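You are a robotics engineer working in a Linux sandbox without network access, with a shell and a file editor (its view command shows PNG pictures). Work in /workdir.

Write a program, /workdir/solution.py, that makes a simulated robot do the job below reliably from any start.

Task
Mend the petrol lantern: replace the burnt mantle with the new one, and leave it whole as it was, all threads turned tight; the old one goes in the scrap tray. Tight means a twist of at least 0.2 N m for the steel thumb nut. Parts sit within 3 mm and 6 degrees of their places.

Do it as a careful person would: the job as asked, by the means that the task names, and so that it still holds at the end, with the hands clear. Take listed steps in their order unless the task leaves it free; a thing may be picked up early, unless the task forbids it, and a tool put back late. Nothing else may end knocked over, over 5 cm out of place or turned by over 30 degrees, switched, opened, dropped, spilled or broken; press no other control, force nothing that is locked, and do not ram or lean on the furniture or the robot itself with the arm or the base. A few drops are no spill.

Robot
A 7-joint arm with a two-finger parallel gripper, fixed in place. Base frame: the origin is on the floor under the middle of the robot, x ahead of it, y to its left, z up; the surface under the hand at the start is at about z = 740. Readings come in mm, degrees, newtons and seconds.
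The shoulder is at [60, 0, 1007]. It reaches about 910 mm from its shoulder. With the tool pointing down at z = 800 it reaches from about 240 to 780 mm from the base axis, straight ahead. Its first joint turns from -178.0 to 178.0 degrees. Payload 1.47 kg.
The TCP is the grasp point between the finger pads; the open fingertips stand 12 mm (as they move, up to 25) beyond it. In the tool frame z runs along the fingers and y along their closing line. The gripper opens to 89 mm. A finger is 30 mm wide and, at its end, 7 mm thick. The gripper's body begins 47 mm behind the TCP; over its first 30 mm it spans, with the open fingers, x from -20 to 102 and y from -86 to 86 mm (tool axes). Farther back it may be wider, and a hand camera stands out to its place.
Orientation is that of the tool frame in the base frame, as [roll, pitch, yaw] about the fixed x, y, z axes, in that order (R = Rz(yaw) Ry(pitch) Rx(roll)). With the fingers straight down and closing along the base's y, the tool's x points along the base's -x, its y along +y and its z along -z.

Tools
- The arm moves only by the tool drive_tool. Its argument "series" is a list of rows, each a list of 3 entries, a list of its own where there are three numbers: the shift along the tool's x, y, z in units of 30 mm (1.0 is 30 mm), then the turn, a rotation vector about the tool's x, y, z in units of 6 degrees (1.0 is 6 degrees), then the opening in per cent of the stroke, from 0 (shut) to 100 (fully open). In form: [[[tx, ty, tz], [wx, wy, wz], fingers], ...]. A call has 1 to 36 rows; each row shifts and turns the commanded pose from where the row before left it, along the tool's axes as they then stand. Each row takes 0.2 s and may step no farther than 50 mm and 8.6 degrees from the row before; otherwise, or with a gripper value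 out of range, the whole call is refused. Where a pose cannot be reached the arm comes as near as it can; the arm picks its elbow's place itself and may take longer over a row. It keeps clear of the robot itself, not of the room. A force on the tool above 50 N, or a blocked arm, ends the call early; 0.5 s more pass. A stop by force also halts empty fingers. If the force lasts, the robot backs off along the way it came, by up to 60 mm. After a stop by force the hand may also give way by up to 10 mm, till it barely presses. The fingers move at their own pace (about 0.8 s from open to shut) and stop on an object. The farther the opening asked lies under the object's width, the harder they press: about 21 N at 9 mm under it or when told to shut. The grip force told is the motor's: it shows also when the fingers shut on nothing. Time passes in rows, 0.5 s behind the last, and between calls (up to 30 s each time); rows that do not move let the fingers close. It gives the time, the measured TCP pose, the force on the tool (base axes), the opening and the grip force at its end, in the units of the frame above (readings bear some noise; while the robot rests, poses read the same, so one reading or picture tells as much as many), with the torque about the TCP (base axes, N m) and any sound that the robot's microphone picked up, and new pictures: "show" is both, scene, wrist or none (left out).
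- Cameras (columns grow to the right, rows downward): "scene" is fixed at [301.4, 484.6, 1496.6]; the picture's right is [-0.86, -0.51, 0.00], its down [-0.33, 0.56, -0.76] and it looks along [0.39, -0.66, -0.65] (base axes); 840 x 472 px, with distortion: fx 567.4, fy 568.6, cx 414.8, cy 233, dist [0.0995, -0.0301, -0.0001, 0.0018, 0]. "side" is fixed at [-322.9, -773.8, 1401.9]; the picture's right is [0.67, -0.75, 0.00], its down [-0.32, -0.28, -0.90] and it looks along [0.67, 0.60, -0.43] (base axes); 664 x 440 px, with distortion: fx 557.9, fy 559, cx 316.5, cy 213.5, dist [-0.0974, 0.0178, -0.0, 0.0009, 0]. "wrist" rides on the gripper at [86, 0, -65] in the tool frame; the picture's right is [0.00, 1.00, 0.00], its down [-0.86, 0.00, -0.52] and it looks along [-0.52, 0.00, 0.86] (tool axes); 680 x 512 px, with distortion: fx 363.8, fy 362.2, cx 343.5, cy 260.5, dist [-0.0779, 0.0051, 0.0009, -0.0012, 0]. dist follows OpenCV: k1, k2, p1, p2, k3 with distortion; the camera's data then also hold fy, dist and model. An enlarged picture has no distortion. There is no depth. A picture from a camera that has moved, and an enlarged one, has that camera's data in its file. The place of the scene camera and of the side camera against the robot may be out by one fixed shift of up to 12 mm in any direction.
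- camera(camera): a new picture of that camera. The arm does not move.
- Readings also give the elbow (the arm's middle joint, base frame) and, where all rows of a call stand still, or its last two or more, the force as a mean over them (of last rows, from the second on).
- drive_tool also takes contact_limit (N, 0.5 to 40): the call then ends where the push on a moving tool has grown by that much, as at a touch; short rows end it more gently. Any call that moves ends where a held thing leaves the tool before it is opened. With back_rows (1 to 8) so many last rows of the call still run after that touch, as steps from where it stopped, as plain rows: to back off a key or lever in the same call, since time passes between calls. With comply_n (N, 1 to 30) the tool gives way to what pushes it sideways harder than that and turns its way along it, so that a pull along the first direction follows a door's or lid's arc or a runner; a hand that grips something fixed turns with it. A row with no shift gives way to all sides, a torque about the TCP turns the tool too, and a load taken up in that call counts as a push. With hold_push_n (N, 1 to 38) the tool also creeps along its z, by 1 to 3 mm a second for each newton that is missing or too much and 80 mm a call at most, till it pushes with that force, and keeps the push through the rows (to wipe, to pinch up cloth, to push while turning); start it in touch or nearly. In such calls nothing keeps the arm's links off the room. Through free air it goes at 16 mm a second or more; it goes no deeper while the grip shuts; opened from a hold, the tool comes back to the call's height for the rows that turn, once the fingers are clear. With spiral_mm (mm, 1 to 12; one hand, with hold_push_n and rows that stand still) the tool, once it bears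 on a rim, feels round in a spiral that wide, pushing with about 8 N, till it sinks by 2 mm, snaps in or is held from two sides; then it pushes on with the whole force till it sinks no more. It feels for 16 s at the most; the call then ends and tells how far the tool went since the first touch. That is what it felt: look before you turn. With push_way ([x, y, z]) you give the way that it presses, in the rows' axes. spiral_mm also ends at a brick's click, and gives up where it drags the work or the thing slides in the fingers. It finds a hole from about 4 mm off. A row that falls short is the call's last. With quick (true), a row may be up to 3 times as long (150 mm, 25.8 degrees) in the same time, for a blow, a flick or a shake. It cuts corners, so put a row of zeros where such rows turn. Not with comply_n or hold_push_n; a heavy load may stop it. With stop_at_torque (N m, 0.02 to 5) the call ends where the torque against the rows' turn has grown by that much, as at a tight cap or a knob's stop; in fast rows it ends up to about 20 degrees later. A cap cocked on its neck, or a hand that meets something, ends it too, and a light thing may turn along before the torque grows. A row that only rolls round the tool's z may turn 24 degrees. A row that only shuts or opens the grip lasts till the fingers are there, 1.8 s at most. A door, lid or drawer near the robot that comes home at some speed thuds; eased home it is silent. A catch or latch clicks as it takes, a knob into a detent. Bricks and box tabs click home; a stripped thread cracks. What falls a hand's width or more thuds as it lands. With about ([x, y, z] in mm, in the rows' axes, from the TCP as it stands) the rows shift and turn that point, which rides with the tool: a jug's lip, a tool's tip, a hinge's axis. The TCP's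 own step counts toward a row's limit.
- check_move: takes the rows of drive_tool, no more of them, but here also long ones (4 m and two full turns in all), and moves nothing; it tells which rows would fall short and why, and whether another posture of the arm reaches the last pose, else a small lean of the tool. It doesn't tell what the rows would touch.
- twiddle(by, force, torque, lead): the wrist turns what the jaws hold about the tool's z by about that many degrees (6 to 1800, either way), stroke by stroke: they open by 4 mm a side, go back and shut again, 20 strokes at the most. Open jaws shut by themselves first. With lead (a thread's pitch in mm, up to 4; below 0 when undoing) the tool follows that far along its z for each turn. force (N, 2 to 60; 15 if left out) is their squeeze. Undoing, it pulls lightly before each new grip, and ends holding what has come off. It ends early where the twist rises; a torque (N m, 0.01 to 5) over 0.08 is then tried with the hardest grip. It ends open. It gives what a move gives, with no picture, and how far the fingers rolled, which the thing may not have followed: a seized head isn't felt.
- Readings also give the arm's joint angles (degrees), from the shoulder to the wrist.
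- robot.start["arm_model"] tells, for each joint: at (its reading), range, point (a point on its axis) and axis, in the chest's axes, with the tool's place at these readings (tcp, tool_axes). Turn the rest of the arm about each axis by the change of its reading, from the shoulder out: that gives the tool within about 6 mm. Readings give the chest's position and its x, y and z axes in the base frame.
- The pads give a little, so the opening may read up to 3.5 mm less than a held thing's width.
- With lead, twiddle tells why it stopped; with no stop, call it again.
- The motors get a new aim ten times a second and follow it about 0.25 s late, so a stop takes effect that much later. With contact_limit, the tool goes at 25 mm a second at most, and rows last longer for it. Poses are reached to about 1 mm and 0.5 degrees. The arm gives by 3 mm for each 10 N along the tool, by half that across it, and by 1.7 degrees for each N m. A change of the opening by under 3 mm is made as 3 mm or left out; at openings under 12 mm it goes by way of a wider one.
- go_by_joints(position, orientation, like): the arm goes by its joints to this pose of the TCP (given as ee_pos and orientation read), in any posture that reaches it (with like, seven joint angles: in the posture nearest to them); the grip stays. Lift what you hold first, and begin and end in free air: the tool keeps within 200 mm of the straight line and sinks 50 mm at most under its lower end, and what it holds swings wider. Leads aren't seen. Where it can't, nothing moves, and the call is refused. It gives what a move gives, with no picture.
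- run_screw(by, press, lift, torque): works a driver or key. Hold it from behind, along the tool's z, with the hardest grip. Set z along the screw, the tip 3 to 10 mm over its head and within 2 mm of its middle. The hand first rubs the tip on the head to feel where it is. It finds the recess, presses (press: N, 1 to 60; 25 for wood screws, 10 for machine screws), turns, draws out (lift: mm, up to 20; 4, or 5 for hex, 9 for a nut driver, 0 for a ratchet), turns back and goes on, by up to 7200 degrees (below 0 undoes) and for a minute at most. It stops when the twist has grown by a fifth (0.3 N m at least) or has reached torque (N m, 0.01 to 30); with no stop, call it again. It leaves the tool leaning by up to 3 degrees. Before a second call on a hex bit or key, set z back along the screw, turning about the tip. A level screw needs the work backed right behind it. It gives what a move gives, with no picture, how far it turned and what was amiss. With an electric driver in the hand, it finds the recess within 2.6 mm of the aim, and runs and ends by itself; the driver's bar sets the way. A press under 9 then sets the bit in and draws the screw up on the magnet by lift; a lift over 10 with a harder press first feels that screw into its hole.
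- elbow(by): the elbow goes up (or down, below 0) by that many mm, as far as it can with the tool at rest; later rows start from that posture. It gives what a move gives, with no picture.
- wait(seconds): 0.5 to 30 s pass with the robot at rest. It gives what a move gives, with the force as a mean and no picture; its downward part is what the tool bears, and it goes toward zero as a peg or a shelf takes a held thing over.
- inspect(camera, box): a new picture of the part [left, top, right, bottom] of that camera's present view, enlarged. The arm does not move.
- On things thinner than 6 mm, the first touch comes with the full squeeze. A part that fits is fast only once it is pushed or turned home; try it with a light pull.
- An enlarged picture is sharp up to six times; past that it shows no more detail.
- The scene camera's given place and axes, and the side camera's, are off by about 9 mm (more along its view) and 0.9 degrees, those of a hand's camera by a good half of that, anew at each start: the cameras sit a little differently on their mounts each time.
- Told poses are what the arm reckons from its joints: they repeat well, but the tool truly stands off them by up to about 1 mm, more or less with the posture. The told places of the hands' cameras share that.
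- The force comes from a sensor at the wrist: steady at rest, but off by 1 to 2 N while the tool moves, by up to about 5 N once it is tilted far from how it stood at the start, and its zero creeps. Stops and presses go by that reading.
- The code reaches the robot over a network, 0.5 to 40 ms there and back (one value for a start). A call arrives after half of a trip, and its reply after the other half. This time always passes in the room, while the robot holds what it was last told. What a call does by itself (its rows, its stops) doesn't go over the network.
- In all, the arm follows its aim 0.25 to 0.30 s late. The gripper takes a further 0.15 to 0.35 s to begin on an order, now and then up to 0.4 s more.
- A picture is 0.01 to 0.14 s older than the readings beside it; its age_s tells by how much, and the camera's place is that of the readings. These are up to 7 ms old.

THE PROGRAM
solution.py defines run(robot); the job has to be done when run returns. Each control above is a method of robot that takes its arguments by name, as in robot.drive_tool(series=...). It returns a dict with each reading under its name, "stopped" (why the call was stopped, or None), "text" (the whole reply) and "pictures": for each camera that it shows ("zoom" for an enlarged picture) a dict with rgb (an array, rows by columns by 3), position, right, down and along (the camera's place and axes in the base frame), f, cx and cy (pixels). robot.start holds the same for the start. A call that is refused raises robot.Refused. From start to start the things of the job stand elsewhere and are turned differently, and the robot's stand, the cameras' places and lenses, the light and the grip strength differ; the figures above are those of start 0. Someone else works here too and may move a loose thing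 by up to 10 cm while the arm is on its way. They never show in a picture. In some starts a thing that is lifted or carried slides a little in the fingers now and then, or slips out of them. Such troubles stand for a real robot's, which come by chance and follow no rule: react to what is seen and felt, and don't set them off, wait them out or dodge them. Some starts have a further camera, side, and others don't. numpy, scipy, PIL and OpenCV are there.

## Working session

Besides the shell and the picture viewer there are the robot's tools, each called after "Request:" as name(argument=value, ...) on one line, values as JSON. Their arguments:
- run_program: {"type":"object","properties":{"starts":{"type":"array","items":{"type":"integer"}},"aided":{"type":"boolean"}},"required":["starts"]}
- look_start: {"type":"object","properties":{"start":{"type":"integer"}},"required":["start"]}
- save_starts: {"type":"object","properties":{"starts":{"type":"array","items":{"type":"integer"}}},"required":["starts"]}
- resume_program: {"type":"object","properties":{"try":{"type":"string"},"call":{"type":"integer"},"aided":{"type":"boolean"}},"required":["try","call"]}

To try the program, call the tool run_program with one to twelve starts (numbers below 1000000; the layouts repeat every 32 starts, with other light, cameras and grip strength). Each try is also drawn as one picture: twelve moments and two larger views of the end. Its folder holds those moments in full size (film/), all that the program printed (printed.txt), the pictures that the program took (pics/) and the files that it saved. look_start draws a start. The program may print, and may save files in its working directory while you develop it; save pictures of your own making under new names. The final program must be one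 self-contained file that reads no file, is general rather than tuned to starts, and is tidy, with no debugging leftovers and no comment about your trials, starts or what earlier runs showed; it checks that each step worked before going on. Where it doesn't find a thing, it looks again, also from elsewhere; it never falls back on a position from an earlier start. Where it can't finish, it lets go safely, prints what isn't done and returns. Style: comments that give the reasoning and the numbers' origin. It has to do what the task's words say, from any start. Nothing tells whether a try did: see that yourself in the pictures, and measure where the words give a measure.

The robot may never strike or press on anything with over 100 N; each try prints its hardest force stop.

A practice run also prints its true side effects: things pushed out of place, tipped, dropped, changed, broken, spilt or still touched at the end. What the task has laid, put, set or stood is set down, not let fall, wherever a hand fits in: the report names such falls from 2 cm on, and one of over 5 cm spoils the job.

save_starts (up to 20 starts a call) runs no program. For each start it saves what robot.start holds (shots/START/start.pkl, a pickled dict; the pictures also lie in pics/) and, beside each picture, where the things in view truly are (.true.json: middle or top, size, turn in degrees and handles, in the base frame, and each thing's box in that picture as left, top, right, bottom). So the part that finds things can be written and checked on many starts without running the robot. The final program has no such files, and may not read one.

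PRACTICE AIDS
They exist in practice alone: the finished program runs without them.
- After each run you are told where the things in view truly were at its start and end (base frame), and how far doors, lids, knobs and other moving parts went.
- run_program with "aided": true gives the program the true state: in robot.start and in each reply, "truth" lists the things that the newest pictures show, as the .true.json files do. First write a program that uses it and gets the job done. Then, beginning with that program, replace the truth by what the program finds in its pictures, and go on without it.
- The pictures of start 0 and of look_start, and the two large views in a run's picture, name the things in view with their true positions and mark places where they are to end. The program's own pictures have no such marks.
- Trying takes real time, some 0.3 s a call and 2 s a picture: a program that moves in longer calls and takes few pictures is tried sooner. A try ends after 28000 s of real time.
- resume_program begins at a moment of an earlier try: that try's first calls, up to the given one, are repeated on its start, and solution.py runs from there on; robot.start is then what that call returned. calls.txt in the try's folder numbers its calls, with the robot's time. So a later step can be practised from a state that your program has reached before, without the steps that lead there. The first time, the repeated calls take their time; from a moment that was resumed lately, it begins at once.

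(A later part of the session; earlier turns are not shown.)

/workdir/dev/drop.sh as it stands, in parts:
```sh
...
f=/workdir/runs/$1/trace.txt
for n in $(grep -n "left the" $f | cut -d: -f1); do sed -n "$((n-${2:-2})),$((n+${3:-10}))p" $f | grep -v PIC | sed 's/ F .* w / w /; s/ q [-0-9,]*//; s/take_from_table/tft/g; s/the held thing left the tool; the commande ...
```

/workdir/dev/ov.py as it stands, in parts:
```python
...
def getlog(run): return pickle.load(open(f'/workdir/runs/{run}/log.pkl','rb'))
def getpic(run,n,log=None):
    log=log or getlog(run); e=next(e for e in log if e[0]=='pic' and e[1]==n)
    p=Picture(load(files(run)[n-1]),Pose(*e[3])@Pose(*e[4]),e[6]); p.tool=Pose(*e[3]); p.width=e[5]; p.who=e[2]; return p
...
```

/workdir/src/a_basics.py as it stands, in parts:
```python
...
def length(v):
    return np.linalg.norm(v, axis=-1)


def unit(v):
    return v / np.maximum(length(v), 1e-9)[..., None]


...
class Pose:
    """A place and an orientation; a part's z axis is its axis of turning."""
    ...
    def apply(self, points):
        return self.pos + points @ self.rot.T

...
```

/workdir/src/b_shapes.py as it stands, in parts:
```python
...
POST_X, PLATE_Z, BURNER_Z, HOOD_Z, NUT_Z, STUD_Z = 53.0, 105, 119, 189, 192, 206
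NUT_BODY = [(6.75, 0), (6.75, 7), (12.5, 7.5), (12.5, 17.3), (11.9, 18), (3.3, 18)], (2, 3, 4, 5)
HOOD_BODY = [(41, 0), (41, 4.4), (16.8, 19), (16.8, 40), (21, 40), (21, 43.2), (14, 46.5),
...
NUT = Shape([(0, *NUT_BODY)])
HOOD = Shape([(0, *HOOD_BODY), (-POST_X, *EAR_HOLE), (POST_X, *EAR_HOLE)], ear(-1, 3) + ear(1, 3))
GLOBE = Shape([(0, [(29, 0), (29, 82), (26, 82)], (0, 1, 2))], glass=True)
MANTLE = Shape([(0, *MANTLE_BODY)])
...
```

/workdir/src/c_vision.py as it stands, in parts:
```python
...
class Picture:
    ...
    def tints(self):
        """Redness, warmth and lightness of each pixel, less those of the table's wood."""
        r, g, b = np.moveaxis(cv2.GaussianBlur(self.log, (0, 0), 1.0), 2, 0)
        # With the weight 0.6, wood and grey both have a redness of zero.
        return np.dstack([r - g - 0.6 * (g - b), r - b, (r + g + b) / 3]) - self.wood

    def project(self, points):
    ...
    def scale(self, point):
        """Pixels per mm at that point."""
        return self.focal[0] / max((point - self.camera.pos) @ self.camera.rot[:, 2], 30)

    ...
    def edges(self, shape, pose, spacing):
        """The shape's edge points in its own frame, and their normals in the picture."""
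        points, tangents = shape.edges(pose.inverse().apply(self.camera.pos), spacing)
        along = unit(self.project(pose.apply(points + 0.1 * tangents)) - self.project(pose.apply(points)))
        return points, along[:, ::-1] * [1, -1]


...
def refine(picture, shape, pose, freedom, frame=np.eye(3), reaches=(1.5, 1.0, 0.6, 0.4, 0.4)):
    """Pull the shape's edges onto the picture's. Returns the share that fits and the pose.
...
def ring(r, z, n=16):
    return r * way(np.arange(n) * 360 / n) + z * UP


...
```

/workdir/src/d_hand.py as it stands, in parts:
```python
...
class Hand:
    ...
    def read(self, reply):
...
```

View /workdir/view/a.png

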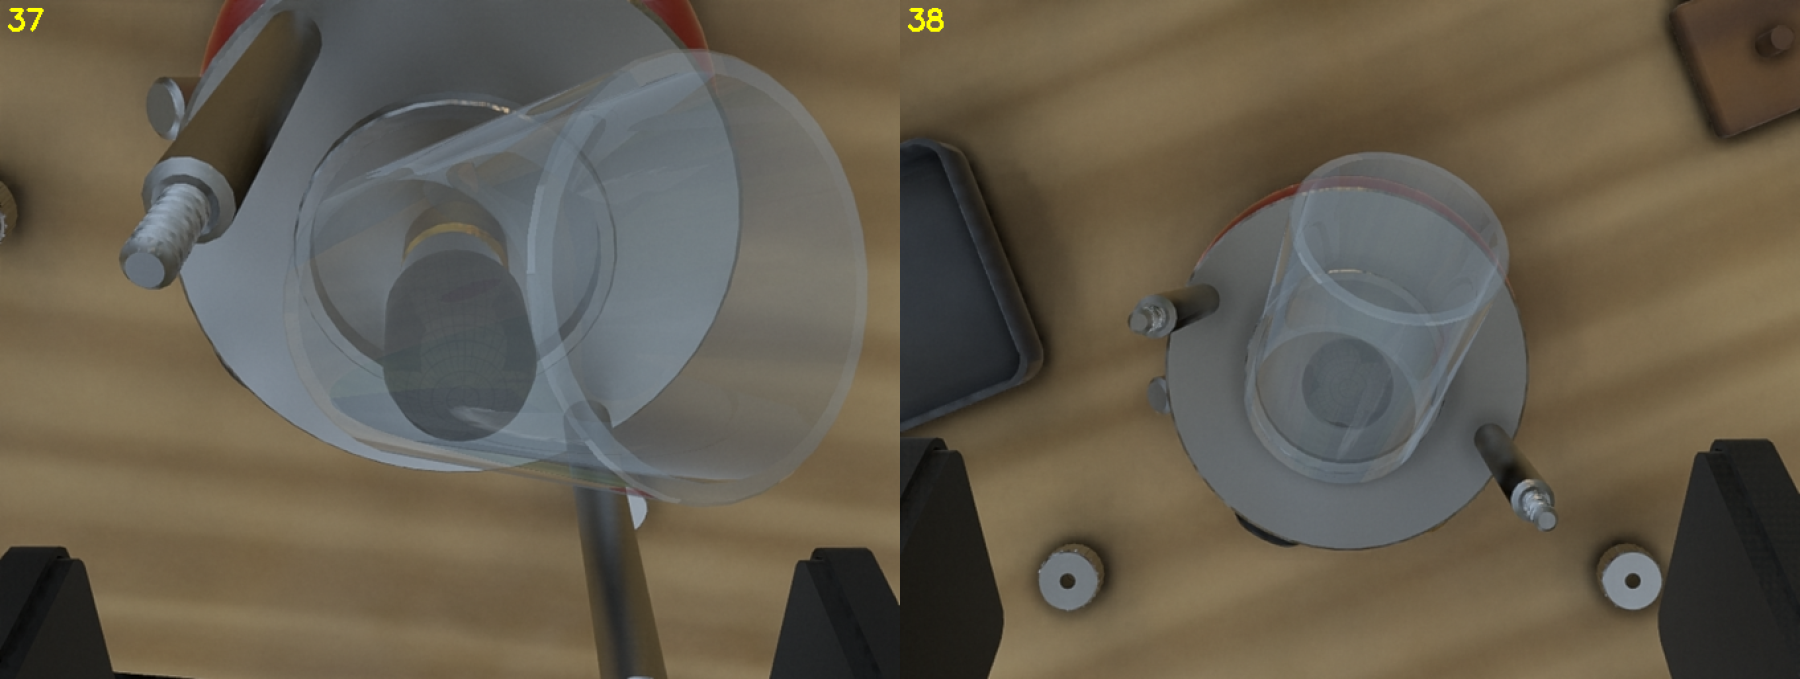

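```bash
cd /workdir; awk '$1+0>=530 && $1+0<=620' runs/021_start10/trace.txt | grep -v "PIC\|settle\|rise\|travel\|lean 0.0\|lean 180\|lean 50\|lean 49" | sed 's/ F .* w / w /; s/ q [-0-9,]*//; s/find_on_table/fot/; s/take_from_table/tft/g' | cut -c1-150 | head -24; python3 dev/ov.py 021_start10 3 60:0 61:0 62:0 60:raw 61:raw 62:raw
```

```text
 530.0 FIT 59 NUT 0.62 [ 342.73 -370.11  752.5 ] yaw -20.2 lean 90.0 fot<seek<find_dropped
 530.0 FIT 60 NUT 0.57 [ 342.61 -370.89  752.5 ] yaw -20.5 lean 90.0 fot<seek<find_dropped
 530.0 CHOOSE nut 9.0 of it dislike 8.7 [ 347.98 -372.9   771.29] rel 32 tilt 40 tft<put_on<screw_on
 536.2 grip<tft 1  337.0 -368.3 1080.6 / 179.9 -21.9 -52.8 w 40.0   
 540.3 FIT 61 NUT 0.50 [ 343.91 -370.61  752.5 ] yaw -22.5 lean 90.0 fot<tft<put_on
 542.4 move<tft 2  331.8 -367.1 819.0 / 180.0 -39.9 -20.7 w 40.0   
 546.5 FIT 62 NUT 0.59 [ 342.24 -370.27  752.5 ] yaw -20.4 lean 90.0 fot<seek<tft
 546.5 FIT 63 NUT 0.57 [ 341.83 -370.61  752.5 ] yaw -20.2 lean 90.0 fot<seek<tft
 546.5 CHOOSE nut 9.0 of it dislike 8.7 [ 347.21 -372.59  771.29] rel 32 tilt 40 tft<put_on<screw_on
 553.3 grip<tft 1  351.0 -374.1 1080.2 / 179.9 -24.8 -52.1 w 40.0   
 557.4 FIT 64 NUT 0.45 [ 344.55 -370.22  752.5 ] yaw -19.8 lean 90.0 fot<tft<put_on
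 559.5 move<tft 2  331.2 -366.7 818.7 / 179.8 -40.0 -20.1 w 40.0   
 563.6 FIT 65 NUT 0.51 [ 342.42 -369.97  752.5 ] yaw -20.2 lean 90.0 fot<seek<tft
 570.1 FIT 66 NUT 0.51 [ 542.08 -372.21  752.5 ] yaw -44.8 lean 90.0 fot<seek<tft
 580.7 FIT 67 NUT 0.35 [ 563.93 -262.45  752.5 ] yaw -130.2 lean 90.0 fot<seek<tft
 589.5 FIT 68 NUT 0.64 [ 159.81 -172.37  752.5 ] yaw -120.2 lean 90.0 fot<seek<tft
 589.5 FIT 69 NUT 0.39 [ 154.94 -169.88  752.5 ] yaw -120.3 lean 90.0 fot<seek<tft
 589.5 FIT 68 NUT 0.63 [ 138.34 -160.03  752.5 ] yaw -121.8 lean 90.0 fot<seek<tft
 589.5 FIT 70 NUT 0.43 [ 138.4  -160.75  752.5 ] yaw -122.1 lean 90.0 fot<seek<tft
 589.5 FIT 68 NUT 0.51 [ 214.26 -119.16  752.5 ] yaw -143.4 lean 90.0 fot<seek<tft
 616.7 FIT 71 NUT 0.67 [  86.61 -246.75  752.5 ] yaw -146.1 lean 90.0 fot<seek<tft
 616.7 FIT 72 NUT 0.50 [  90.44 -250.25  752.5 ] yaw -145.1 lean 90.0 fot<seek<tft
 616.7 FIT 71 NUT 0.30 [ 110.14 -234.58  752.49] yaw -150.3 lean 90.0 fot<seek<tft
```

View /workdir/view/a.png

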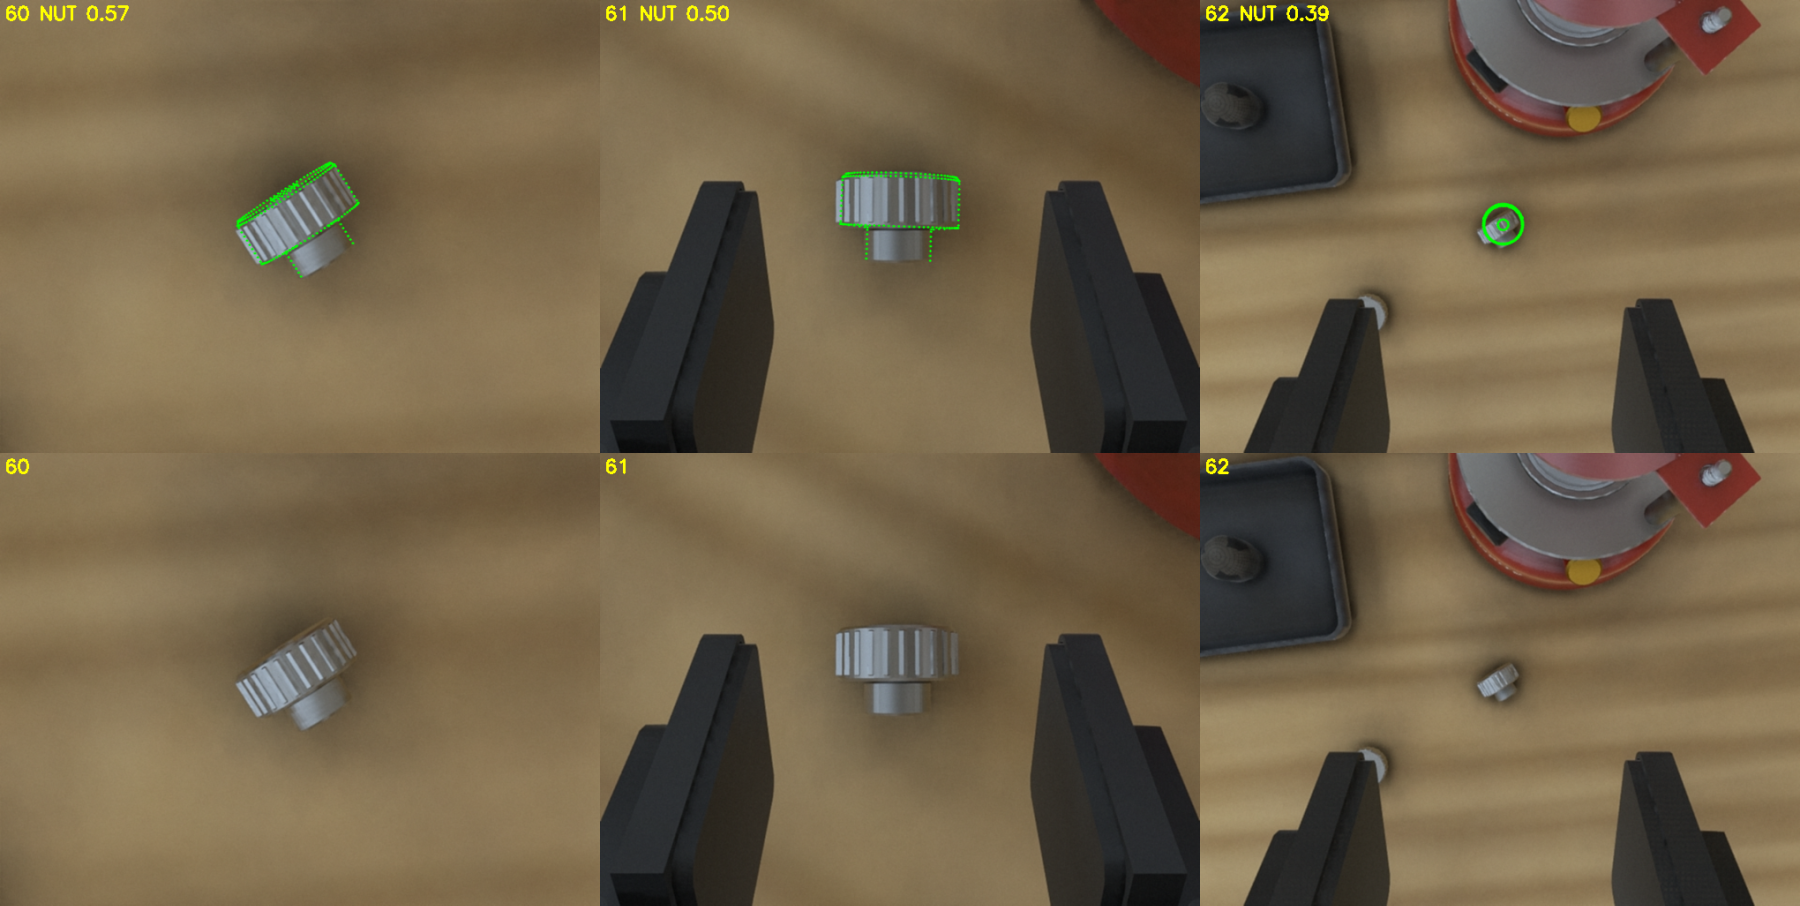

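```bash
cd /workdir; cat dev/vis.py | head -50; python3 - <<'E'
p='src/b_shapes.py'; s=open(p).read()
def rep(a,b):
    global s
    assert s.count(a)==1,(s.count(a),a)
    s=s.replace(a,b)
rep("NUT_BODY = [(6.75, 0), (6.75, 7), (12.5, 7.5), (12.5, 17.3), (11.9, 18), (3.3, 18)], (2, 3, 4, 5)",
    "NUT_BODY = [(3.3, 0), (6.75, 0), (6.75, 7), (12.5, 7.5), (12.5, 17.3), (11.9, 18),\n            (3.3, 18)], (0, 1, 3, 4, 5, 6)")
open(p,'w').write(s)
p='src/c_vision.py'; s=open(p).read()
rep('''        along = unit(self.project(pose.apply(points + 0.1 * tangents)) - self.project(pose.apply(points)))
        return points, along[:, ::-1] * [1, -1]
''','''        uv = self.project(pose.apply(points))
        along = unit(self.project(pose.apply(points + 0.1 * tangents)) - uv)
        # Edges that fall together in the picture count only once.
        cells = np.round(uv / (0.7 * spacing * self.scale(pose.pos)))
        single = np.unique(cells @ [1, 1e5], return_index=True)[1]
        return points[single], along[single, ::-1] * [1, -1]

    def outline(self, shape, pose):
        """The pixels that the shape fills."""
        mask = np.zeros_like(self.covered)
        pieces = [middle + np.vstack([ring(*a), ring(*b)]) for middle, profile, _ in shape.bodies
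                  for a, b in zip(profile, profile[1:])]
        for piece in pieces + list(shape.lines.reshape(-1, 6, 3)):  # an ear is drawn by three lines
            cv2.fillConvexPoly(mask, cv2.convexHull(self.project(pose.apply(piece)).astype(np.int32)), 1)
        return mask
''')
open(p,'w').write(s)
E
cat > dev/t13.py <<'E'
import sys; A=sys.argv[1:]; sys.argv=sys.argv[:1]
exec(open('/workdir/dev/ov.py').read())
import re
S=dict(NUT=NUT,HOOD=HOOD,GLOBE=GLOBE,MANTLE=MANTLE)
def region(p,shape,pose):
    m=p.outline(shape,pose); d=cv2.distanceTransform(1-m,cv2.DIST_L2,3)/p.scale(pose.pos)
    t=p.tints(); ins=(m>0)&(p.covered==0); band=(d>1.5)&(d<7)&(p.covered==0)
    dev=np.hypot(t[...,1],2*t[...,0])
    return [np.mean(dev[ins]>th)-np.mean(dev[band]>th) for th in (.1,.15,.2)], np.median(t[ins],0), np.median(t[band],0)
for run in A:
    log=getlog(run); best={}
    for e in log:
        if e[0]=='fit' and e[3].startswith('find_on_table'):
            if e[1] not in best or e[4]>best[e[1]][4]: best[e[1]]=e
    for n,e in list(best.items())[:int(os.environ.get('N',99))]:
        p=getpic(run,n,log); p.camera=Pose(*e[6]); p.covered=np.unpackbits(e[8])[:p.covered.size].reshape(p.covered.shape)
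        pose=Pose(*e[5]); sh,q=refine(p,S[e[2]],pose,(3,3,.3,0,0,2))
        r,a,b=region(p,S[e[2]],q)
        print(run[-2:],n,e[2],'seek' if 'seek' in e[3] else 'near',f'l{pose.lean:.0f} {e[4]:.2f}>{sh:.2f} d{length(q.pos-pose.pos):.1f}',np.round(pose.pos[:2]).astype(int),np.round(r,2),np.round(a[1:],2),np.round(b[1:],2))
E
N=32 python3 dev/t13.py 021_start10 021_start6 | cut -c1-130
```

```text
import sys,pickle,glob,os,time
for f in sorted(glob.glob('/workdir/src/[a-c]_*.py')): exec(open(f).read())
np.set_printoptions(suppress=True,precision=2,linewidth=200)
CT=np.c_[[0,1,0],[-.8554,0,-.518],[-.518,0,.8554]]; CT=Rotation.from_matrix(CT).as_matrix()
MOUNT=Pose([86.3,0,-65.2],CT)
def draw(pic,items,k=1):
    im=cv2.resize(pic.rgb[:,:,::-1],None,fx=k,fy=k,interpolation=cv2.INTER_CUBIC).copy()
    for shape,pose in items:
        pts,_=pic.edges(shape,pose,1.0); uv=pic.project(pose.apply(pts)); seen=pic.lookup(pic.log,uv)[1]
        for (u,v),s in zip((uv+.5)*k-.5,seen): cv2.circle(im,(int(round(u*4)),int(round(v*4))),3,(0,255,0) if s else (255,0,0),-1,cv2.LINE_AA,2)
    return im
def sheet(ims,cols=3,w=640,out='/workdir/view/a.png'):
    h=int(w*.755); L=[]
    for im in ims:
        s=min(w/im.shape[1],h/im.shape[0]); im=cv2.resize(im,None,fx=s,fy=s,interpolation=cv2.INTER_AREA); c=np.zeros((h,w,3),np.uint8); c[:min(h,im.shape[0]),:min(w,im.shape[1])]=im[:h,:w]; L.append(c)
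    while len(L)%cols: L.append(0*L[0])
    cv2.imwrite(out,np.vstack([np.hstack(L[i:i+cols]) for i in range(0,len(L),cols)]))
def logs():
    return {int(f.split('start')[1].split('/')[0]):f for f in sorted(glob.glob('/workdir/runs/01[45]_start*/log.pkl'))}
def T(log,name):
    for e in log:
        for t in e[6] or []:
            if t['name']==name: return t
import json
def load(f):
    f=f if f.startswith('/') else '/workdir/runs/'+f
    j=json.load(open(f+'.json')); j=j.get('camera_data',j)
    d={k:(np.array(v,float) if isinstance(v,list) and k in('position','right','down','along','dist') else v) for k,v in j.items()}
    d['rgb']=cv2.imread(f+'.png')[:,:,::-1].copy(); return d
def onplane(pic,uv,z):
    d=pic.camera.rot@np.r_[(np.array(uv)-pic.centre)/pic.focal,1]; return pic.camera.pos+d*(z-pic.camera.pos[2])/d[2]
def ringscan(items,r0,z0,occl=None,dr=2.5,dz=4,st=.1):
    """items: (pic,pose)"""
    rs=np.arange(r0-dr,r0+dr,st); zs=np.arange(z0-dz,z0+dz,st*2); S=np.zeros((len(zs),len(rs)))
    a=np.arange(0,360,4.)
    for pic,pose in items:
        gx,gy=pic.gradient(1.0); P0=r0*way(a)+z0*UP
        ok=np.ones(len(a),bool) if occl is None else ~occl.hides(P0+.8*UP+.8*way(a),pose.inverse().apply(pic.camera.pos))
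        uv0=pic.project(pose.apply(P0)); ok&=pic.lookup(gx,uv0)[1]
        if ok.sum()<3: continue
        t=unit(pic.project(pose.apply(P0+.1*way(a+90)))-uv0)[ok]; n=t[:,::-1]*[1,-1]
        P=rs[None,:,None,None]*way(a[ok])[None,None]+zs[:,None,None,None]*UP
        uv=pic.project(pose.apply(P)).astype('f4').reshape(-1,ok.sum(),2)
        A,B=(cv2.remap(g,uv,None,cv2.INTER_LINEAR) for g in(gx,gy))
        S+=np.sqrt(length(A*n[None,:,None,0]+B*n[None,:,None,1])).sum(1).reshape(S.shape)
    i,j=np.unravel_index(S.argmax(),S.shape); print('ring',r0,z0,'->',round(rs[j],2),round(zs[i],2),'contrast %.2f'%(S.max()/np.median(S)))
    return S
10 11 MANTLE seek l0 1.00>1.00 d0.1 [ 178 -545] [1.   1.   0.99] [-0.38  0.44] [ 0.05 -0.29]
10 12 MANTLE seek l0 0.98>0.98 d0.0 [ 178 -546] [1. 1. 1.] [-0.38  0.48] [ 0.05 -0.19]
10 44 MANTLE near l0 0.93>0.94 d0.1 [ 179 -546] [0.97 0.94 0.93] [-0.39  0.3 ] [ 0.   -0.11]
10 45 MANTLE near l0 0.95>0.96 d0.1 [ 179 -546] [0.98 0.96 0.92] [-0.4  -0.11] [-0.04 -0.19]
10 48 GLOBE near l0 0.69>0.66 d0.0 [ 483 -186] [0.82 0.54 0.15] [-0.15  0.05] [0.01 0.06]
10 49 GLOBE near l0 0.72>0.70 d0.0 [ 483 -186] [0.94 0.8  0.39] [-0.19  0.09] [0.01 0.11]
10 52 HOOD near l0 0.88>0.87 d0.1 [ 196 -409] [0.92 0.98 0.99] [ 0.15 -0.37] [ 0.02 -0.17]
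10 53 HOOD near l0 0.79>0.80 d0.0 [ 195 -409] [0.9  0.98 0.99] [ 0.08 -0.36] [ 0.02 -0.13]
10 56 NUT near l0 0.81>0.83 d0.0 [ 337 -368] [0.6  0.78 0.77] [-0.32 -0.19] [ 0.04 -0.2 ]
10 57 NUT near l0 0.92>0.89 d0.1 [ 337 -368] [0.69 0.71 0.7 ] [-0.38 -0.19] [ 0.03 -0.36]
10 59 NUT seek l90 0.62>0.63 d0.2 [ 343 -370] [0.91 0.9  0.86] [-0.41 -0.08] [ 0.02 -0.36]
10 60 NUT seek l90 0.57>0.60 d0.0 [ 343 -371] [0.87 0.86 0.82] [-0.37 -0.01] [ 0.02 -0.18]
10 61 NUT near l90 0.50>0.51 d0.0 [ 344 -371] [0.84 0.89 0.85] [-0.36 -0.11] [ 0.02 -0.21]
10 62 NUT seek l90 0.59>0.62 d0.3 [ 342 -370] [0.86 0.83 0.8 ] [-0.38 -0.02] [ 0.02 -0.23]
10 63 NUT seek l90 0.57>0.57 d0.0 [ 342 -371] [0.86 0.84 0.8 ] [-0.37 -0.06] [ 0.02 -0.23]
10 64 NUT near l90 0.45>0.49 d0.0 [ 345 -370] [0.85 0.89 0.85] [-0.37 -0.08] [ 0.02 -0.2 ]
10 65 NUT seek l90 0.51>0.56 d0.1 [ 342 -370] [0.88 0.86 0.82] [-0.39 -0.04] [ 0.02 -0.29]
10 66 NUT seek l90 0.51>0.40 d0.8 [ 542 -372] [0.34 0.32 0.32] [-0.47 -0.83] [-0.46 -0.73]
10 67 NUT seek l50 0.36>0.32 d0.0 [ 357 -383] [0.57 0.58 0.56] [-0.27 -0.17] [ 0.04 -0.17]
10 68 NUT seek l90 0.64>0.55 d0.5 [ 160 -172] [0.14 0.16 0.22] [-0.28 -1.27] [-0.19 -1.21]
10 69 NUT seek l90 0.39>0.41 d0.0 [ 155 -170] [0.   0.01 0.07] [-0.28 -1.37] [-0.27 -1.43]
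10 70 NUT seek l90 0.43>0.41 d0.0 [ 138 -161] [0.   0.   0.01] [-0.29 -1.17] [-0.36 -1.15]
10 71 NUT seek l90 0.67>0.61 d0.3 [  87 -247] [0.01 0.02 0.03] [-0.36 -1.11] [-0.35 -1.02]
10 72 NUT seek l90 0.50>0.33 d0.0 [  90 -250] [0.17 0.18 0.19] [-0.37 -1.15] [-0.32 -0.59]
10 73 NUT seek l0 0.32>0.34 d0.3 [ 151 -554] [0. 0. 0.] [ 0.07 -0.08] [ 0.05 -0.  ]
10 74 NUT seek l90 0.39>0.39 d0.8 [ 535 -382] [0.33 0.32 0.3 ] [-0.47 -0.72] [-0.01 -0.55]
10 75 NUT seek l90 0.51>0.40 d0.0 [ 770 -565] [0. 0. 0.] [-0.36 -0.27] [-0.35  0.25]
10 76 NUT seek l90 0.58>0.47 d0.2 [ 542 -372] [0.44 0.43 0.42] [-0.46 -0.74] [-0.38 -0.65]
10 77 NUT seek l50 0.37>0.35 d0.0 [ 511 -416] [0.47 0.46 0.45] [-0.03 -0.3 ] [ 0.02 -0.26]
10 78 NUT seek l90 0.47>0.31 d0.3 [ 541 -370] [0.29 0.3  0.31] [-0.47 -0.76] [-0.47 -0.65]
10 79 NUT seek l90 0.60>0.66 d0.0 [ 343 -371] [0.75 0.81 0.78] [-0.37  0.04] [ 0.05 -0.18]
10 80 NUT seek l90 0.60>0.65 d0.0 [ 343 -371] [0.7  0.82 0.78] [-0.36 -0.04] [ 0.05 -0.24]
t6 11 MANTLE seek l0 1.00>1.00 d0.0 [ 336 -624] [1.   1.   0.99] [-0.38  0.43] [ 0.04 -0.16]
t6 12 MANTLE seek l0 0.96>0.93 d0.0 [ 335 -624] [0.93 1.   1.  ] [-0.38  0.37] [ 0.04 -0.19]
t6 38 GLOBE seek l0 0.28>0.24 d1.0 [ 176 -623] [0.55 0.53 0.51] [ 0.05 -0.35] [ 0.03 -0.03]
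t6 39 GLOBE seek l90 0.36>0.29 d0.2 [ 476 -396] [0.22 0.22 0.22] [-0.51 -0.59] [-0.48 -0.7 ]
t6 40 GLOBE seek l90 0.51>0.46 d0.1 [ 491 -409] [0.31 0.32 0.33] [-0.47 -0.64] [-0.45 -0.58]
t6 41 GLOBE seek l90 0.30>0.26 d0.2 [ 485 -413] [0.21 0.21 0.21] [-0.49 -0.55] [-0.44 -0.65]
t6 42 GLOBE seek l90 0.43>0.43 d0.1 [ 457 -442] [0.27 0.28 0.29] [-0.5  -0.68] [-0.47 -0.65]
```

```bash
cd /workdir && wc -l src/*.py && cat src/a_basics.py src/b_shapes.py src/c_vision.py
```

```text
  109 src/a_basics.py
  107 src/b_shapes.py
  229 src/c_vision.py
  185 src/d_hand.py
   92 src/e_table.py
  774 src/f_job.py
 1496 total
import itertools
from dataclasses import dataclass

import cv2
import numpy as np
from scipy.optimize import least_squares
from scipy.spatial.transform import Rotation

# Lengths are in mm, angles in degrees, forces in N, all in the robot's base frame.
TABLE = 740.0                              # height of the table top, as given
SHOULDER = np.array([60.0, 0.0, 1007.0])   # as given; the first joint's axis runs through it
UP = np.array([0.0, 0.0, 1.0])
STROKE = 88.8                              # the jaws' reading when fully open


class Trouble(Exception):
    """A step that did not work and cannot be made good."""


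def turn(vector):
    return Rotation.from_rotvec(vector, degrees=True).as_matrix()


def turn_of(matrix):
    return Rotation.from_matrix(matrix).as_rotvec(degrees=True)


def swing_onto(a, b):
    """The least turn that takes the direction a to b."""
    return Rotation.align_vectors([b], [a])[0].as_matrix()


def wrap(angle, span=360):
    return (angle + span / 2) % span - span / 2


def length(v):
    return np.linalg.norm(v, axis=-1)


def unit(v):
    return v / np.maximum(length(v), 1e-9)[..., None]


def way(angle):
    """The level direction with that heading."""
    a = np.radians(angle)
    return np.stack([np.cos(a), np.sin(a), 0 * a], -1)


def heading(v):
    return np.degrees(np.arctan2(v[..., 1], v[..., 0]))


def azimuth(p):
    return heading(p - SHOULDER)


def radius(p):
    return length((p - SHOULDER)[..., :2])


def apart(p, q):
    """Distance as seen from above."""
    return length((p - q)[..., :2])


def at_height(p, z):
    return np.array([p[0], p[1], z])


def polar(r, angle, z):
    return at_height(SHOULDER + r * way(angle), z)


def tool(yaw, tilt=0):
    """Fingers down, camera towards yaw; tilt swings the fingers that way and the camera up."""
    return turn(yaw * UP) @ np.diag([1.0, -1.0, -1.0]) @ turn([0, tilt, 0])


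def tool_yaw(rot):
    return heading(rot[:, 1]) + 90


class Pose:
    """A place and an orientation; a part's z axis is its axis of turning."""

    def __init__(self, pos, rot=np.eye(3)):
        self.pos, self.rot = np.array(pos, float), rot

    def __matmul__(self, other):
        return Pose(self.apply(other.pos), self.rot @ other.rot)

    def apply(self, points):
        return self.pos + points @ self.rot.T

    def inverse(self):
        return Pose(-self.pos @ self.rot, self.rot.T)

    def shifted(self, by):
        return Pose(self.pos + by, self.rot)

    @property
    def yaw(self):
        return heading(self.rot[:, 0])

    @property
    def lean(self):
        return np.degrees(np.arccos(np.clip(self.rot[2, 2], -1, 1)))


# ---------------------------------------------------------------- the parts' shapes

class Shape:
    """Turned bodies and straight edges; tells which edges a camera would see.

    A body is (x offset, profile, indices of sharp corners); a profile lists (radius, height)
    from the bottom up.
    """

    def __init__(self, bodies, lines=(), glass=False):
        self.bodies = [(np.array([x, 0.0, 0.0]), np.array(p, float), s) for x, p, s in bodies]
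        self.lines = np.array(lines, float).reshape(-1, 2, 3)
        self.glass = glass

    def edges(self, eye, spacing):
        """Points on the visible edges and the edges' directions, in the part's frame."""
        points, tangents = [], []

        def add_line(a, b):
            n = max(1, int(length(b - a) / spacing))
            points.append(a + (np.arange(n)[:, None] + 0.5) / n * (b - a))
            tangents.append(np.tile(unit(b - a), (n, 1)))

        for middle, profile, sharp in self.bodies:
            e = eye - middle
            normals = np.diff(profile, axis=0)[:, ::-1] * [1, -1]
            for i, (r, z) in enumerate(profile):
                if r == 0:
                    continue
                angles = np.linspace(0, 360, int(np.clip(6.3 * r / spacing, 16, 90)), endpoint=False)
                out = way(angles)
                facing = [(out @ e - r) * nr + (e[2] - z) * nz > 0
                          for nr, nz in normals[max(i - 1, 0):i + 1]]
                shown = facing[0] | facing[-1] | self.glass if i in sharp else facing[0] ^ facing[-1]
                points.append(middle + r * out[shown] + z * UP)
                tangents.append(way(angles[shown] + 90))
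            # A cone's outline is made of the two lines along which its face is seen edge on.
            for a, b, (nr, nz) in zip(profile, profile[1:], normals):
                cos = (a[0] - nz * (e[2] - a[1]) / nr) / max(length(e[:2]), 1e-6) if nr else 2
                if abs(cos) < 1:
                    for out in way(heading(e) + np.degrees(np.arccos(cos)) * np.array([-1, 1])):
                        add_line(middle + a[0] * out + a[1] * UP, middle + b[0] * out + b[1] * UP)
        for a, b in self.lines:
            add_line(a, b)
        points, tangents = np.vstack(points), np.vstack(tangents)
        seen = np.ones(len(points), bool) if self.glass else ~self.hides(points, eye)
        return points[seen], tangents[seen]

    def hides(self, points, eye):
        """Whether the way from each point to the eye leads through one of the bodies."""
        steps = np.r_[1:12:1.5, 12:150:3]
        ray = points[:, None] + unit(eye - points)[:, None] * steps[:, None]
        hidden = np.zeros(len(points), bool)
        for middle, profile, _ in self.bodies:
            wall = np.interp(ray[..., 2], profile[:, 1], profile[:, 0], left=0, right=0)
            hidden |= (apart(ray, middle) < wall - 0.3).any(1)
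        return hidden


def ear(side, z):
    corners = [(side * x, y, z) for x, y in ((39, -13), (66, -13), (66, 13), (39, 13))]
    return list(zip(corners, corners[1:]))


def raised(profile, by):
    return [(r, z + by) for r, z in profile]


# The sizes were measured in close-ups of the parts. Each part's origin is the middle of its
# foot. The lantern's x axis runs through its two posts, which end in M6 studs.
POST_X, PLATE_Z, BURNER_Z, HOOD_Z, NUT_Z, STUD_Z = 53.0, 105, 119, 189, 192, 206
NUT_BODY = [(3.3, 0), (6.75, 0), (6.75, 7), (12.5, 7.5), (12.5, 17.3), (11.9, 18),
            (3.3, 18)], (0, 1, 3, 4, 5, 6)
HOOD_BODY = [(41, 0), (41, 4.4), (16.8, 19), (16.8, 40), (21, 40), (21, 43.2), (14, 46.5),
             (0, 48)], (1, 2, 5)
MANTLE_BODY = [(10.5, 0), (10.5, 10.4), (13, 15.3), (13, 36), (11, 41.8), (6.3, 45), (0, 46)], (0, 1)
EAR_HOLE = [(3.7, 3), (3.6, 3)], (1,)
PLATE = [(59.8, 101), (59.8, PLATE_Z), (0, PLATE_Z)], (1,)
RING = [(33.4, PLATE_Z), (33.4, 112), (30, 112)], (1, 2)
PIN = [(10.9, PLATE_Z), (10.9, 117.7), (10, BURNER_Z), (5.4, BURNER_Z), (5.4, 139.3), (4, 141),
       (0, 141)], (1, 4, 5)
POST = [(5.5, PLATE_Z), (5.5, 187.3), (4, HOOD_Z), (0, HOOD_Z)], (1, 2)
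STUD = [(3, NUT_Z), (3, 204.4), (2, STUD_Z), (0, STUD_Z)], (2,)

NUT = Shape([(0, *NUT_BODY)])
HOOD = Shape([(0, *HOOD_BODY), (-POST_X, *EAR_HOLE), (POST_X, *EAR_HOLE)], ear(-1, 3) + ear(1, 3))
GLOBE = Shape([(0, [(29, 0), (29, 82), (26, 82)], (0, 1, 2))], glass=True)
MANTLE = Shape([(0, *MANTLE_BODY)])


def lantern_shape(hood, nut_sides, mantle):
    """The lantern as it looks with these parts on it; the glass is too faint to count."""
    bodies, lines = [(0, *PLATE)], []
    for side in (-1, 1):
        bodies.append((side * POST_X, raised(NUT_BODY[0], NUT_Z), NUT_BODY[1]) if side in nut_sides
                      else (side * POST_X, *STUD))
        if hood:
            lines += ear(side, NUT_Z)
        else:
            bodies.append((side * POST_X, *POST))
    if hood:
        bodies.append((0, raised(HOOD_BODY[0], HOOD_Z), HOOD_BODY[1]))
    else:
        bodies += [(0, *RING), (0, raised(MANTLE_BODY[0], BURNER_Z), ()) if mantle else (0, *PIN)]
    return Shape(bodies, lines)


# ---------------------------------------------------------------- finding edges of known shapes

class Picture:
    """One picture with its camera; camera is the pose of the axes right, down and along."""

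    def __init__(self, data, camera=None, wood=0.0):
        self.rgb = data["rgb"]
        self.camera = camera or Pose(data["position"], np.c_[data["right"], data["down"], data["along"]])
        self.focal = np.array([data["f"], data.get("fy", data["f"])])
        self.centre = np.array([data["cx"], data["cy"]])
        self.dist = data.get("dist", np.zeros(5))
        self.size = np.array(self.rgb.shape[1::-1])
        # In logarithms an edge is as strong in the shade as in the light; 12 damps the grain.
        self.log = np.log(self.rgb.astype(np.float32) + 12)
        self.covered = np.zeros(self.rgb.shape[:2], np.uint8)
        self.wood = wood

    def tints(self):
        """Redness, warmth and lightness of each pixel, less those of the table's wood."""
        r, g, b = np.moveaxis(cv2.GaussianBlur(self.log, (0, 0), 1.0), 2, 0)
        # With the weight 0.6, wood and grey both have a redness of zero.
        return np.dstack([r - g - 0.6 * (g - b), r - b, (r + g + b) / 3]) - self.wood

    def project(self, points):
        d = (points - self.camera.pos) @ self.camera.rot
        depth = np.maximum(d[..., 2], 1e-3)
        x, y = d[..., 0] / depth, d[..., 1] / depth
        k1, k2, p1, p2 = self.dist[:4]
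        r2 = np.minimum(x * x + y * y, 2)  # the lens formula folds back far outside the picture
        gain = 1 + k1 * r2 + k2 * r2 * r2
        bent = np.stack([x * gain + 2 * p1 * x * y + p2 * (r2 + 2 * x * x) * (r2 < 2),
                         y * gain + 2 * p2 * x * y + p1 * (r2 + 2 * y * y) * (r2 < 2)], -1)
        return np.clip(self.centre + self.focal * bent, -9999, 9999)

    def scale(self, point):
        """Pixels per mm at that point."""
        return self.focal[0] / max((point - self.camera.pos) @ self.camera.rot[:, 2], 30)

    def cover(self, points):
        """Mark what lies behind the convex body with these corners as not seen."""
        hull = cv2.convexHull(self.project(points).astype(np.int32))
        cv2.fillConvexPoly(self.covered, hull, 1)

    def lookup(self, image, uv):
        """The image's values at those pixels, and whether each of them is in sight."""
        i = np.clip(np.rint(uv).astype(int), 0, self.size - 1)
        seen = ((uv > 1) & (uv < self.size - 2)).all(-1) & (self.covered[i[..., 1], i[..., 0]] == 0)
        return image[i[..., 1], i[..., 0]], seen

    def gradient(self, blur):
        smooth = cv2.GaussianBlur(self.log, (0, 0), blur)
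        return (cv2.Sobel(smooth, cv2.CV_32F, 1, 0) * (blur / 8),
                cv2.Sobel(smooth, cv2.CV_32F, 0, 1) * (blur / 8))

    def edges(self, shape, pose, spacing):
        """The shape's edge points in its own frame, and their normals in the picture."""
        points, tangents = shape.edges(pose.inverse().apply(self.camera.pos), spacing)
        uv = self.project(pose.apply(points))
        along = unit(self.project(pose.apply(points + 0.1 * tangents)) - uv)
        # Edges that fall together in the picture count only once.
        cells = np.round(uv / (0.7 * spacing * self.scale(pose.pos)))
        single = np.unique(cells @ [1, 1e5], return_index=True)[1]
        return points[single], along[single, ::-1] * [1, -1]

    def outline(self, shape, pose):
        """The pixels that the shape fills."""
        mask = np.zeros_like(self.covered)
        pieces = [middle + np.vstack([ring(*a), ring(*b)]) for middle, profile, _ in shape.bodies
                  for a, b in zip(profile, profile[1:])]
        for piece in pieces + list(shape.lines.reshape(-1, 6, 3)):  # an ear is drawn by three lines
            cv2.fillConvexPoly(mask, cv2.convexHull(self.project(pose.apply(piece)).astype(np.int32)), 1)
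        return mask


# A step of 10 % in brightness or colour gives a gradient of about this much (see gradient).
FAINT = 0.03


def sweep(picture, shape, poses, shifts, step):
    """Try each pose at each shift; return the score and the pose of the best match.

    An edge point scores up to 1 where the picture's edge runs its way and down to -1 where it
    runs across, so that clutter averages out.
    """
    gx, gy = picture.gradient(max(1.0, 0.6 * step * picture.scale(poses[0].pos)))
    xx, yy, xy = (gx * gx).sum(2), (gy * gy).sum(2), (gx * gy).sum(2)
    field = ((xx - yy) + 2j * xy) / (xx + yy + FAINT ** 2)
    best = (-1.0, poses[0])
    for pose in poses:
        # The outline changes with the direction of view, so it is renewed every 40 mm.
        tiles = np.round(shifts / 40)
        for tile in np.unique(tiles, axis=0):
            group = shifts[(tiles == tile).all(1)]
            points, normals = picture.edges(shape, pose.shifted(group.mean(0)), max(step, 1.5))
            value, seen = picture.lookup(field, picture.project(pose.apply(points) + group[:, None]))
            match = (value * (normals[:, 0] - 1j * normals[:, 1]) ** 2).real * seen
            score = match.sum(1) / np.maximum(seen.sum(1), 0.7 * len(points) + 1)
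            if score.max() > best[0]:
                best = (score.max(), pose.shifted(group[score.argmax()]))
    return best


def grid(reach, step, a=np.array([1.0, 0, 0]), b=np.array([0, 1.0, 0])):
    """Shifts that cover a disc in the plane of a and b."""
    ticks = step * np.arange(-int(reach / step), int(reach / step) + 1)
    u, v = [m.ravel() for m in np.meshgrid(ticks, ticks)]
    keep = np.hypot(u, v) <= reach + step / 2
    return u[keep, None] * a + v[keep, None] * b


def refine(picture, shape, pose, freedom, frame=np.eye(3), reaches=(1.5, 1.0, 0.6, 0.4, 0.4)):
    """Pull the shape's edges onto the picture's. Returns the share that fits and the pose.

    freedom tells how far the part may be expected to differ from pose, along and about the axes
    of frame; reaches, how far an edge is looked for in each round.
    """
    freedom = np.array(freedom, float)
    scale = picture.scale(pose.pos)
    gx, gy = picture.gradient(1.2)

    def moved(q):
        q = q * freedom
        return Pose(pose.pos + frame @ q[:3], turn(frame @ q[3:]) @ pose.rot)

    q, share = np.zeros(6), 0.0
    for reach in reaches:
        points, normals = picture.edges(shape, moved(q), 1.0)
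        uv = picture.project(moved(q).apply(points))
        seen = picture.lookup(gx, uv)[1]
        if seen.sum() < 20:
            return 0.0, pose
        points, normals, uv = points[seen], normals[seen], uv[seen]
        span = max(reach * scale, 2.0)
        offsets = np.linspace(-span, span, 17)
        line = (uv[:, None] + normals[:, None] * offsets[:, None]).astype(np.float32)
        a, b = (cv2.remap(g, line, None, cv2.INTER_LINEAR) for g in (gx, gy))
        nx, ny = normals[:, None, None, 0], normals[:, None, None, 1]
        across, along = length(a * nx + b * ny), length(a * ny - b * nx)
        peak = (across[:, 1:-1] >= across[:, :-2]) & (across[:, 1:-1] > across[:, 2:])
        peak &= (across > np.maximum(2 * along, FAINT / 2))[:, 1:-1]
        merit = peak * np.sqrt(across[:, 1:-1]) * np.exp(-(offsets[1:-1] / span) ** 2)
        i, k = np.arange(len(uv)), merit.argmax(1) + 1
        left, top, right = across[i, k - 1], across[i, k], across[i, k + 1]
        miss = offsets[k] + (right - left) / np.maximum(2 * top - left - right, 1e-9) * span / 16
        weight = peak.any(1) * top / (top + FAINT)
        slope = np.stack([((picture.project(moved(q + 0.01 * e).apply(points)) - uv) * normals).sum(1)
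                          for e in np.eye(6)], 1) / 0.01
        # Neighbouring points err together, so each counts as if it were only good to 0.6 mm.
        noise, change = max(0.6 * scale, 1.5), np.zeros(6)
        for _ in range(6):
            w = weight / (1 + ((miss - slope @ change) / (0.4 * span)) ** 2) ** 2 / noise ** 2
            change = np.linalg.solve(slope.T * w @ slope + np.eye(6), slope.T * w @ miss - q)
        q = q + change
        share = np.mean(peak.any(1) & (np.abs(miss - slope @ change) < max(0.3 * scale, 1.2)))
    return share, moved(q)


def match(picture, shape, poses, shifts, step, freedom, frame=np.eye(3)):
    """A sweep, finer ones round its result, and the final fit."""
    score, pose = sweep(picture, shape, poses, shifts, step)
    free = [axis for axis, f in zip(frame.T, freedom[:3]) if f >= 1][:2]
    while step > 0.8:
        step /= 2
        near = [sum(c * axis for c, axis in zip(cs, free))
                for cs in itertools.product(step * np.arange(-3, 4), repeat=len(free))]
        turns = [turn(sign * step * 1.5 * axis) for axis, f in zip(frame.T, freedom[3:]) if f >= 1
                 for sign in (-2, -1, 1, 2)]
        score, pose = sweep(picture, shape, [pose] + [Pose(pose.pos, t @ pose.rot) for t in turns],
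                            np.array(near), step)
    return refine(picture, shape, pose, freedom, frame)


# ---------------------------------------------------------------- finding things by colour

# Against the wood, the red paint has a redness of 0.6 to 0.8, the mantle a warmth of -0.4 and a
# lightness of 0.3 to 0.5, the tray -0.5 for both. The limits lie about half way.
def is_red(t):
    return t[..., 0] > 0.3


def is_grey(t):
    return (t[..., 1] < -0.2) & (t[..., 0] < 0.2)


def is_white(t):
    return is_grey(t) & (t[..., 2] > -0.15)


def is_dark(t):
    return is_grey(t) & (t[..., 2] < -0.25)


def is_wood(t):
    return (np.abs(t[..., 0]) < 0.1) & (np.abs(t[..., 1]) < 0.2) & (t[..., 2] > -0.35)


def ring(r, z, n=16):
    return r * way(np.arange(n) * 360 / n) + z * UP


# What is expected at which points round a thing's foot.
LANTERN_COLOURS = [(np.vstack([ring(12, 234, 4), ring(30, 199, 8)]), is_red), (ring(64, 35), is_red),
                   (ring(115, 0), lambda t: ~is_red(t))]
TRAY_COLOURS = [(np.vstack([ring(20, 15, 6), ring(46, 22)]), is_dark), (ring(100, 15, 24), is_wood)]
MANTLE_COLOURS = [(ring(5, 20, 5), is_white), (ring(42, 10), is_wood), (ring(38, 20), lambda t: ~is_white(t))]


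def disc(around, reach):
    return at_height(around, TABLE) + grid(reach, 6)


def find_colours(pictures, pattern, places, least):
    """Those of the places, best first, at which the pattern scores at least that much."""
    score = np.ones(len(places))
    tints = [picture.tints() for picture in pictures]
    for points, test in pattern:
        hits = count = 0
        for picture, tint in zip(pictures, tints):
            value, seen = picture.lookup(tint, picture.project(places[:, None] + points))
            hits, count = hits + (test(value) & seen).sum(1), count + seen.sum(1)
        places, score = places[hits > 0], (score * hits / np.maximum(count, 0.6 * len(points)))[hits > 0]
    found = []
    while len(found) < 4 and len(score) and score.max() >= least:
        near = apart(places, places[score.argmax()]) < 70
        found.append(places[near & (score >= 0.9 * score.max())].mean(0))
        score[near] = 0
    return found
```

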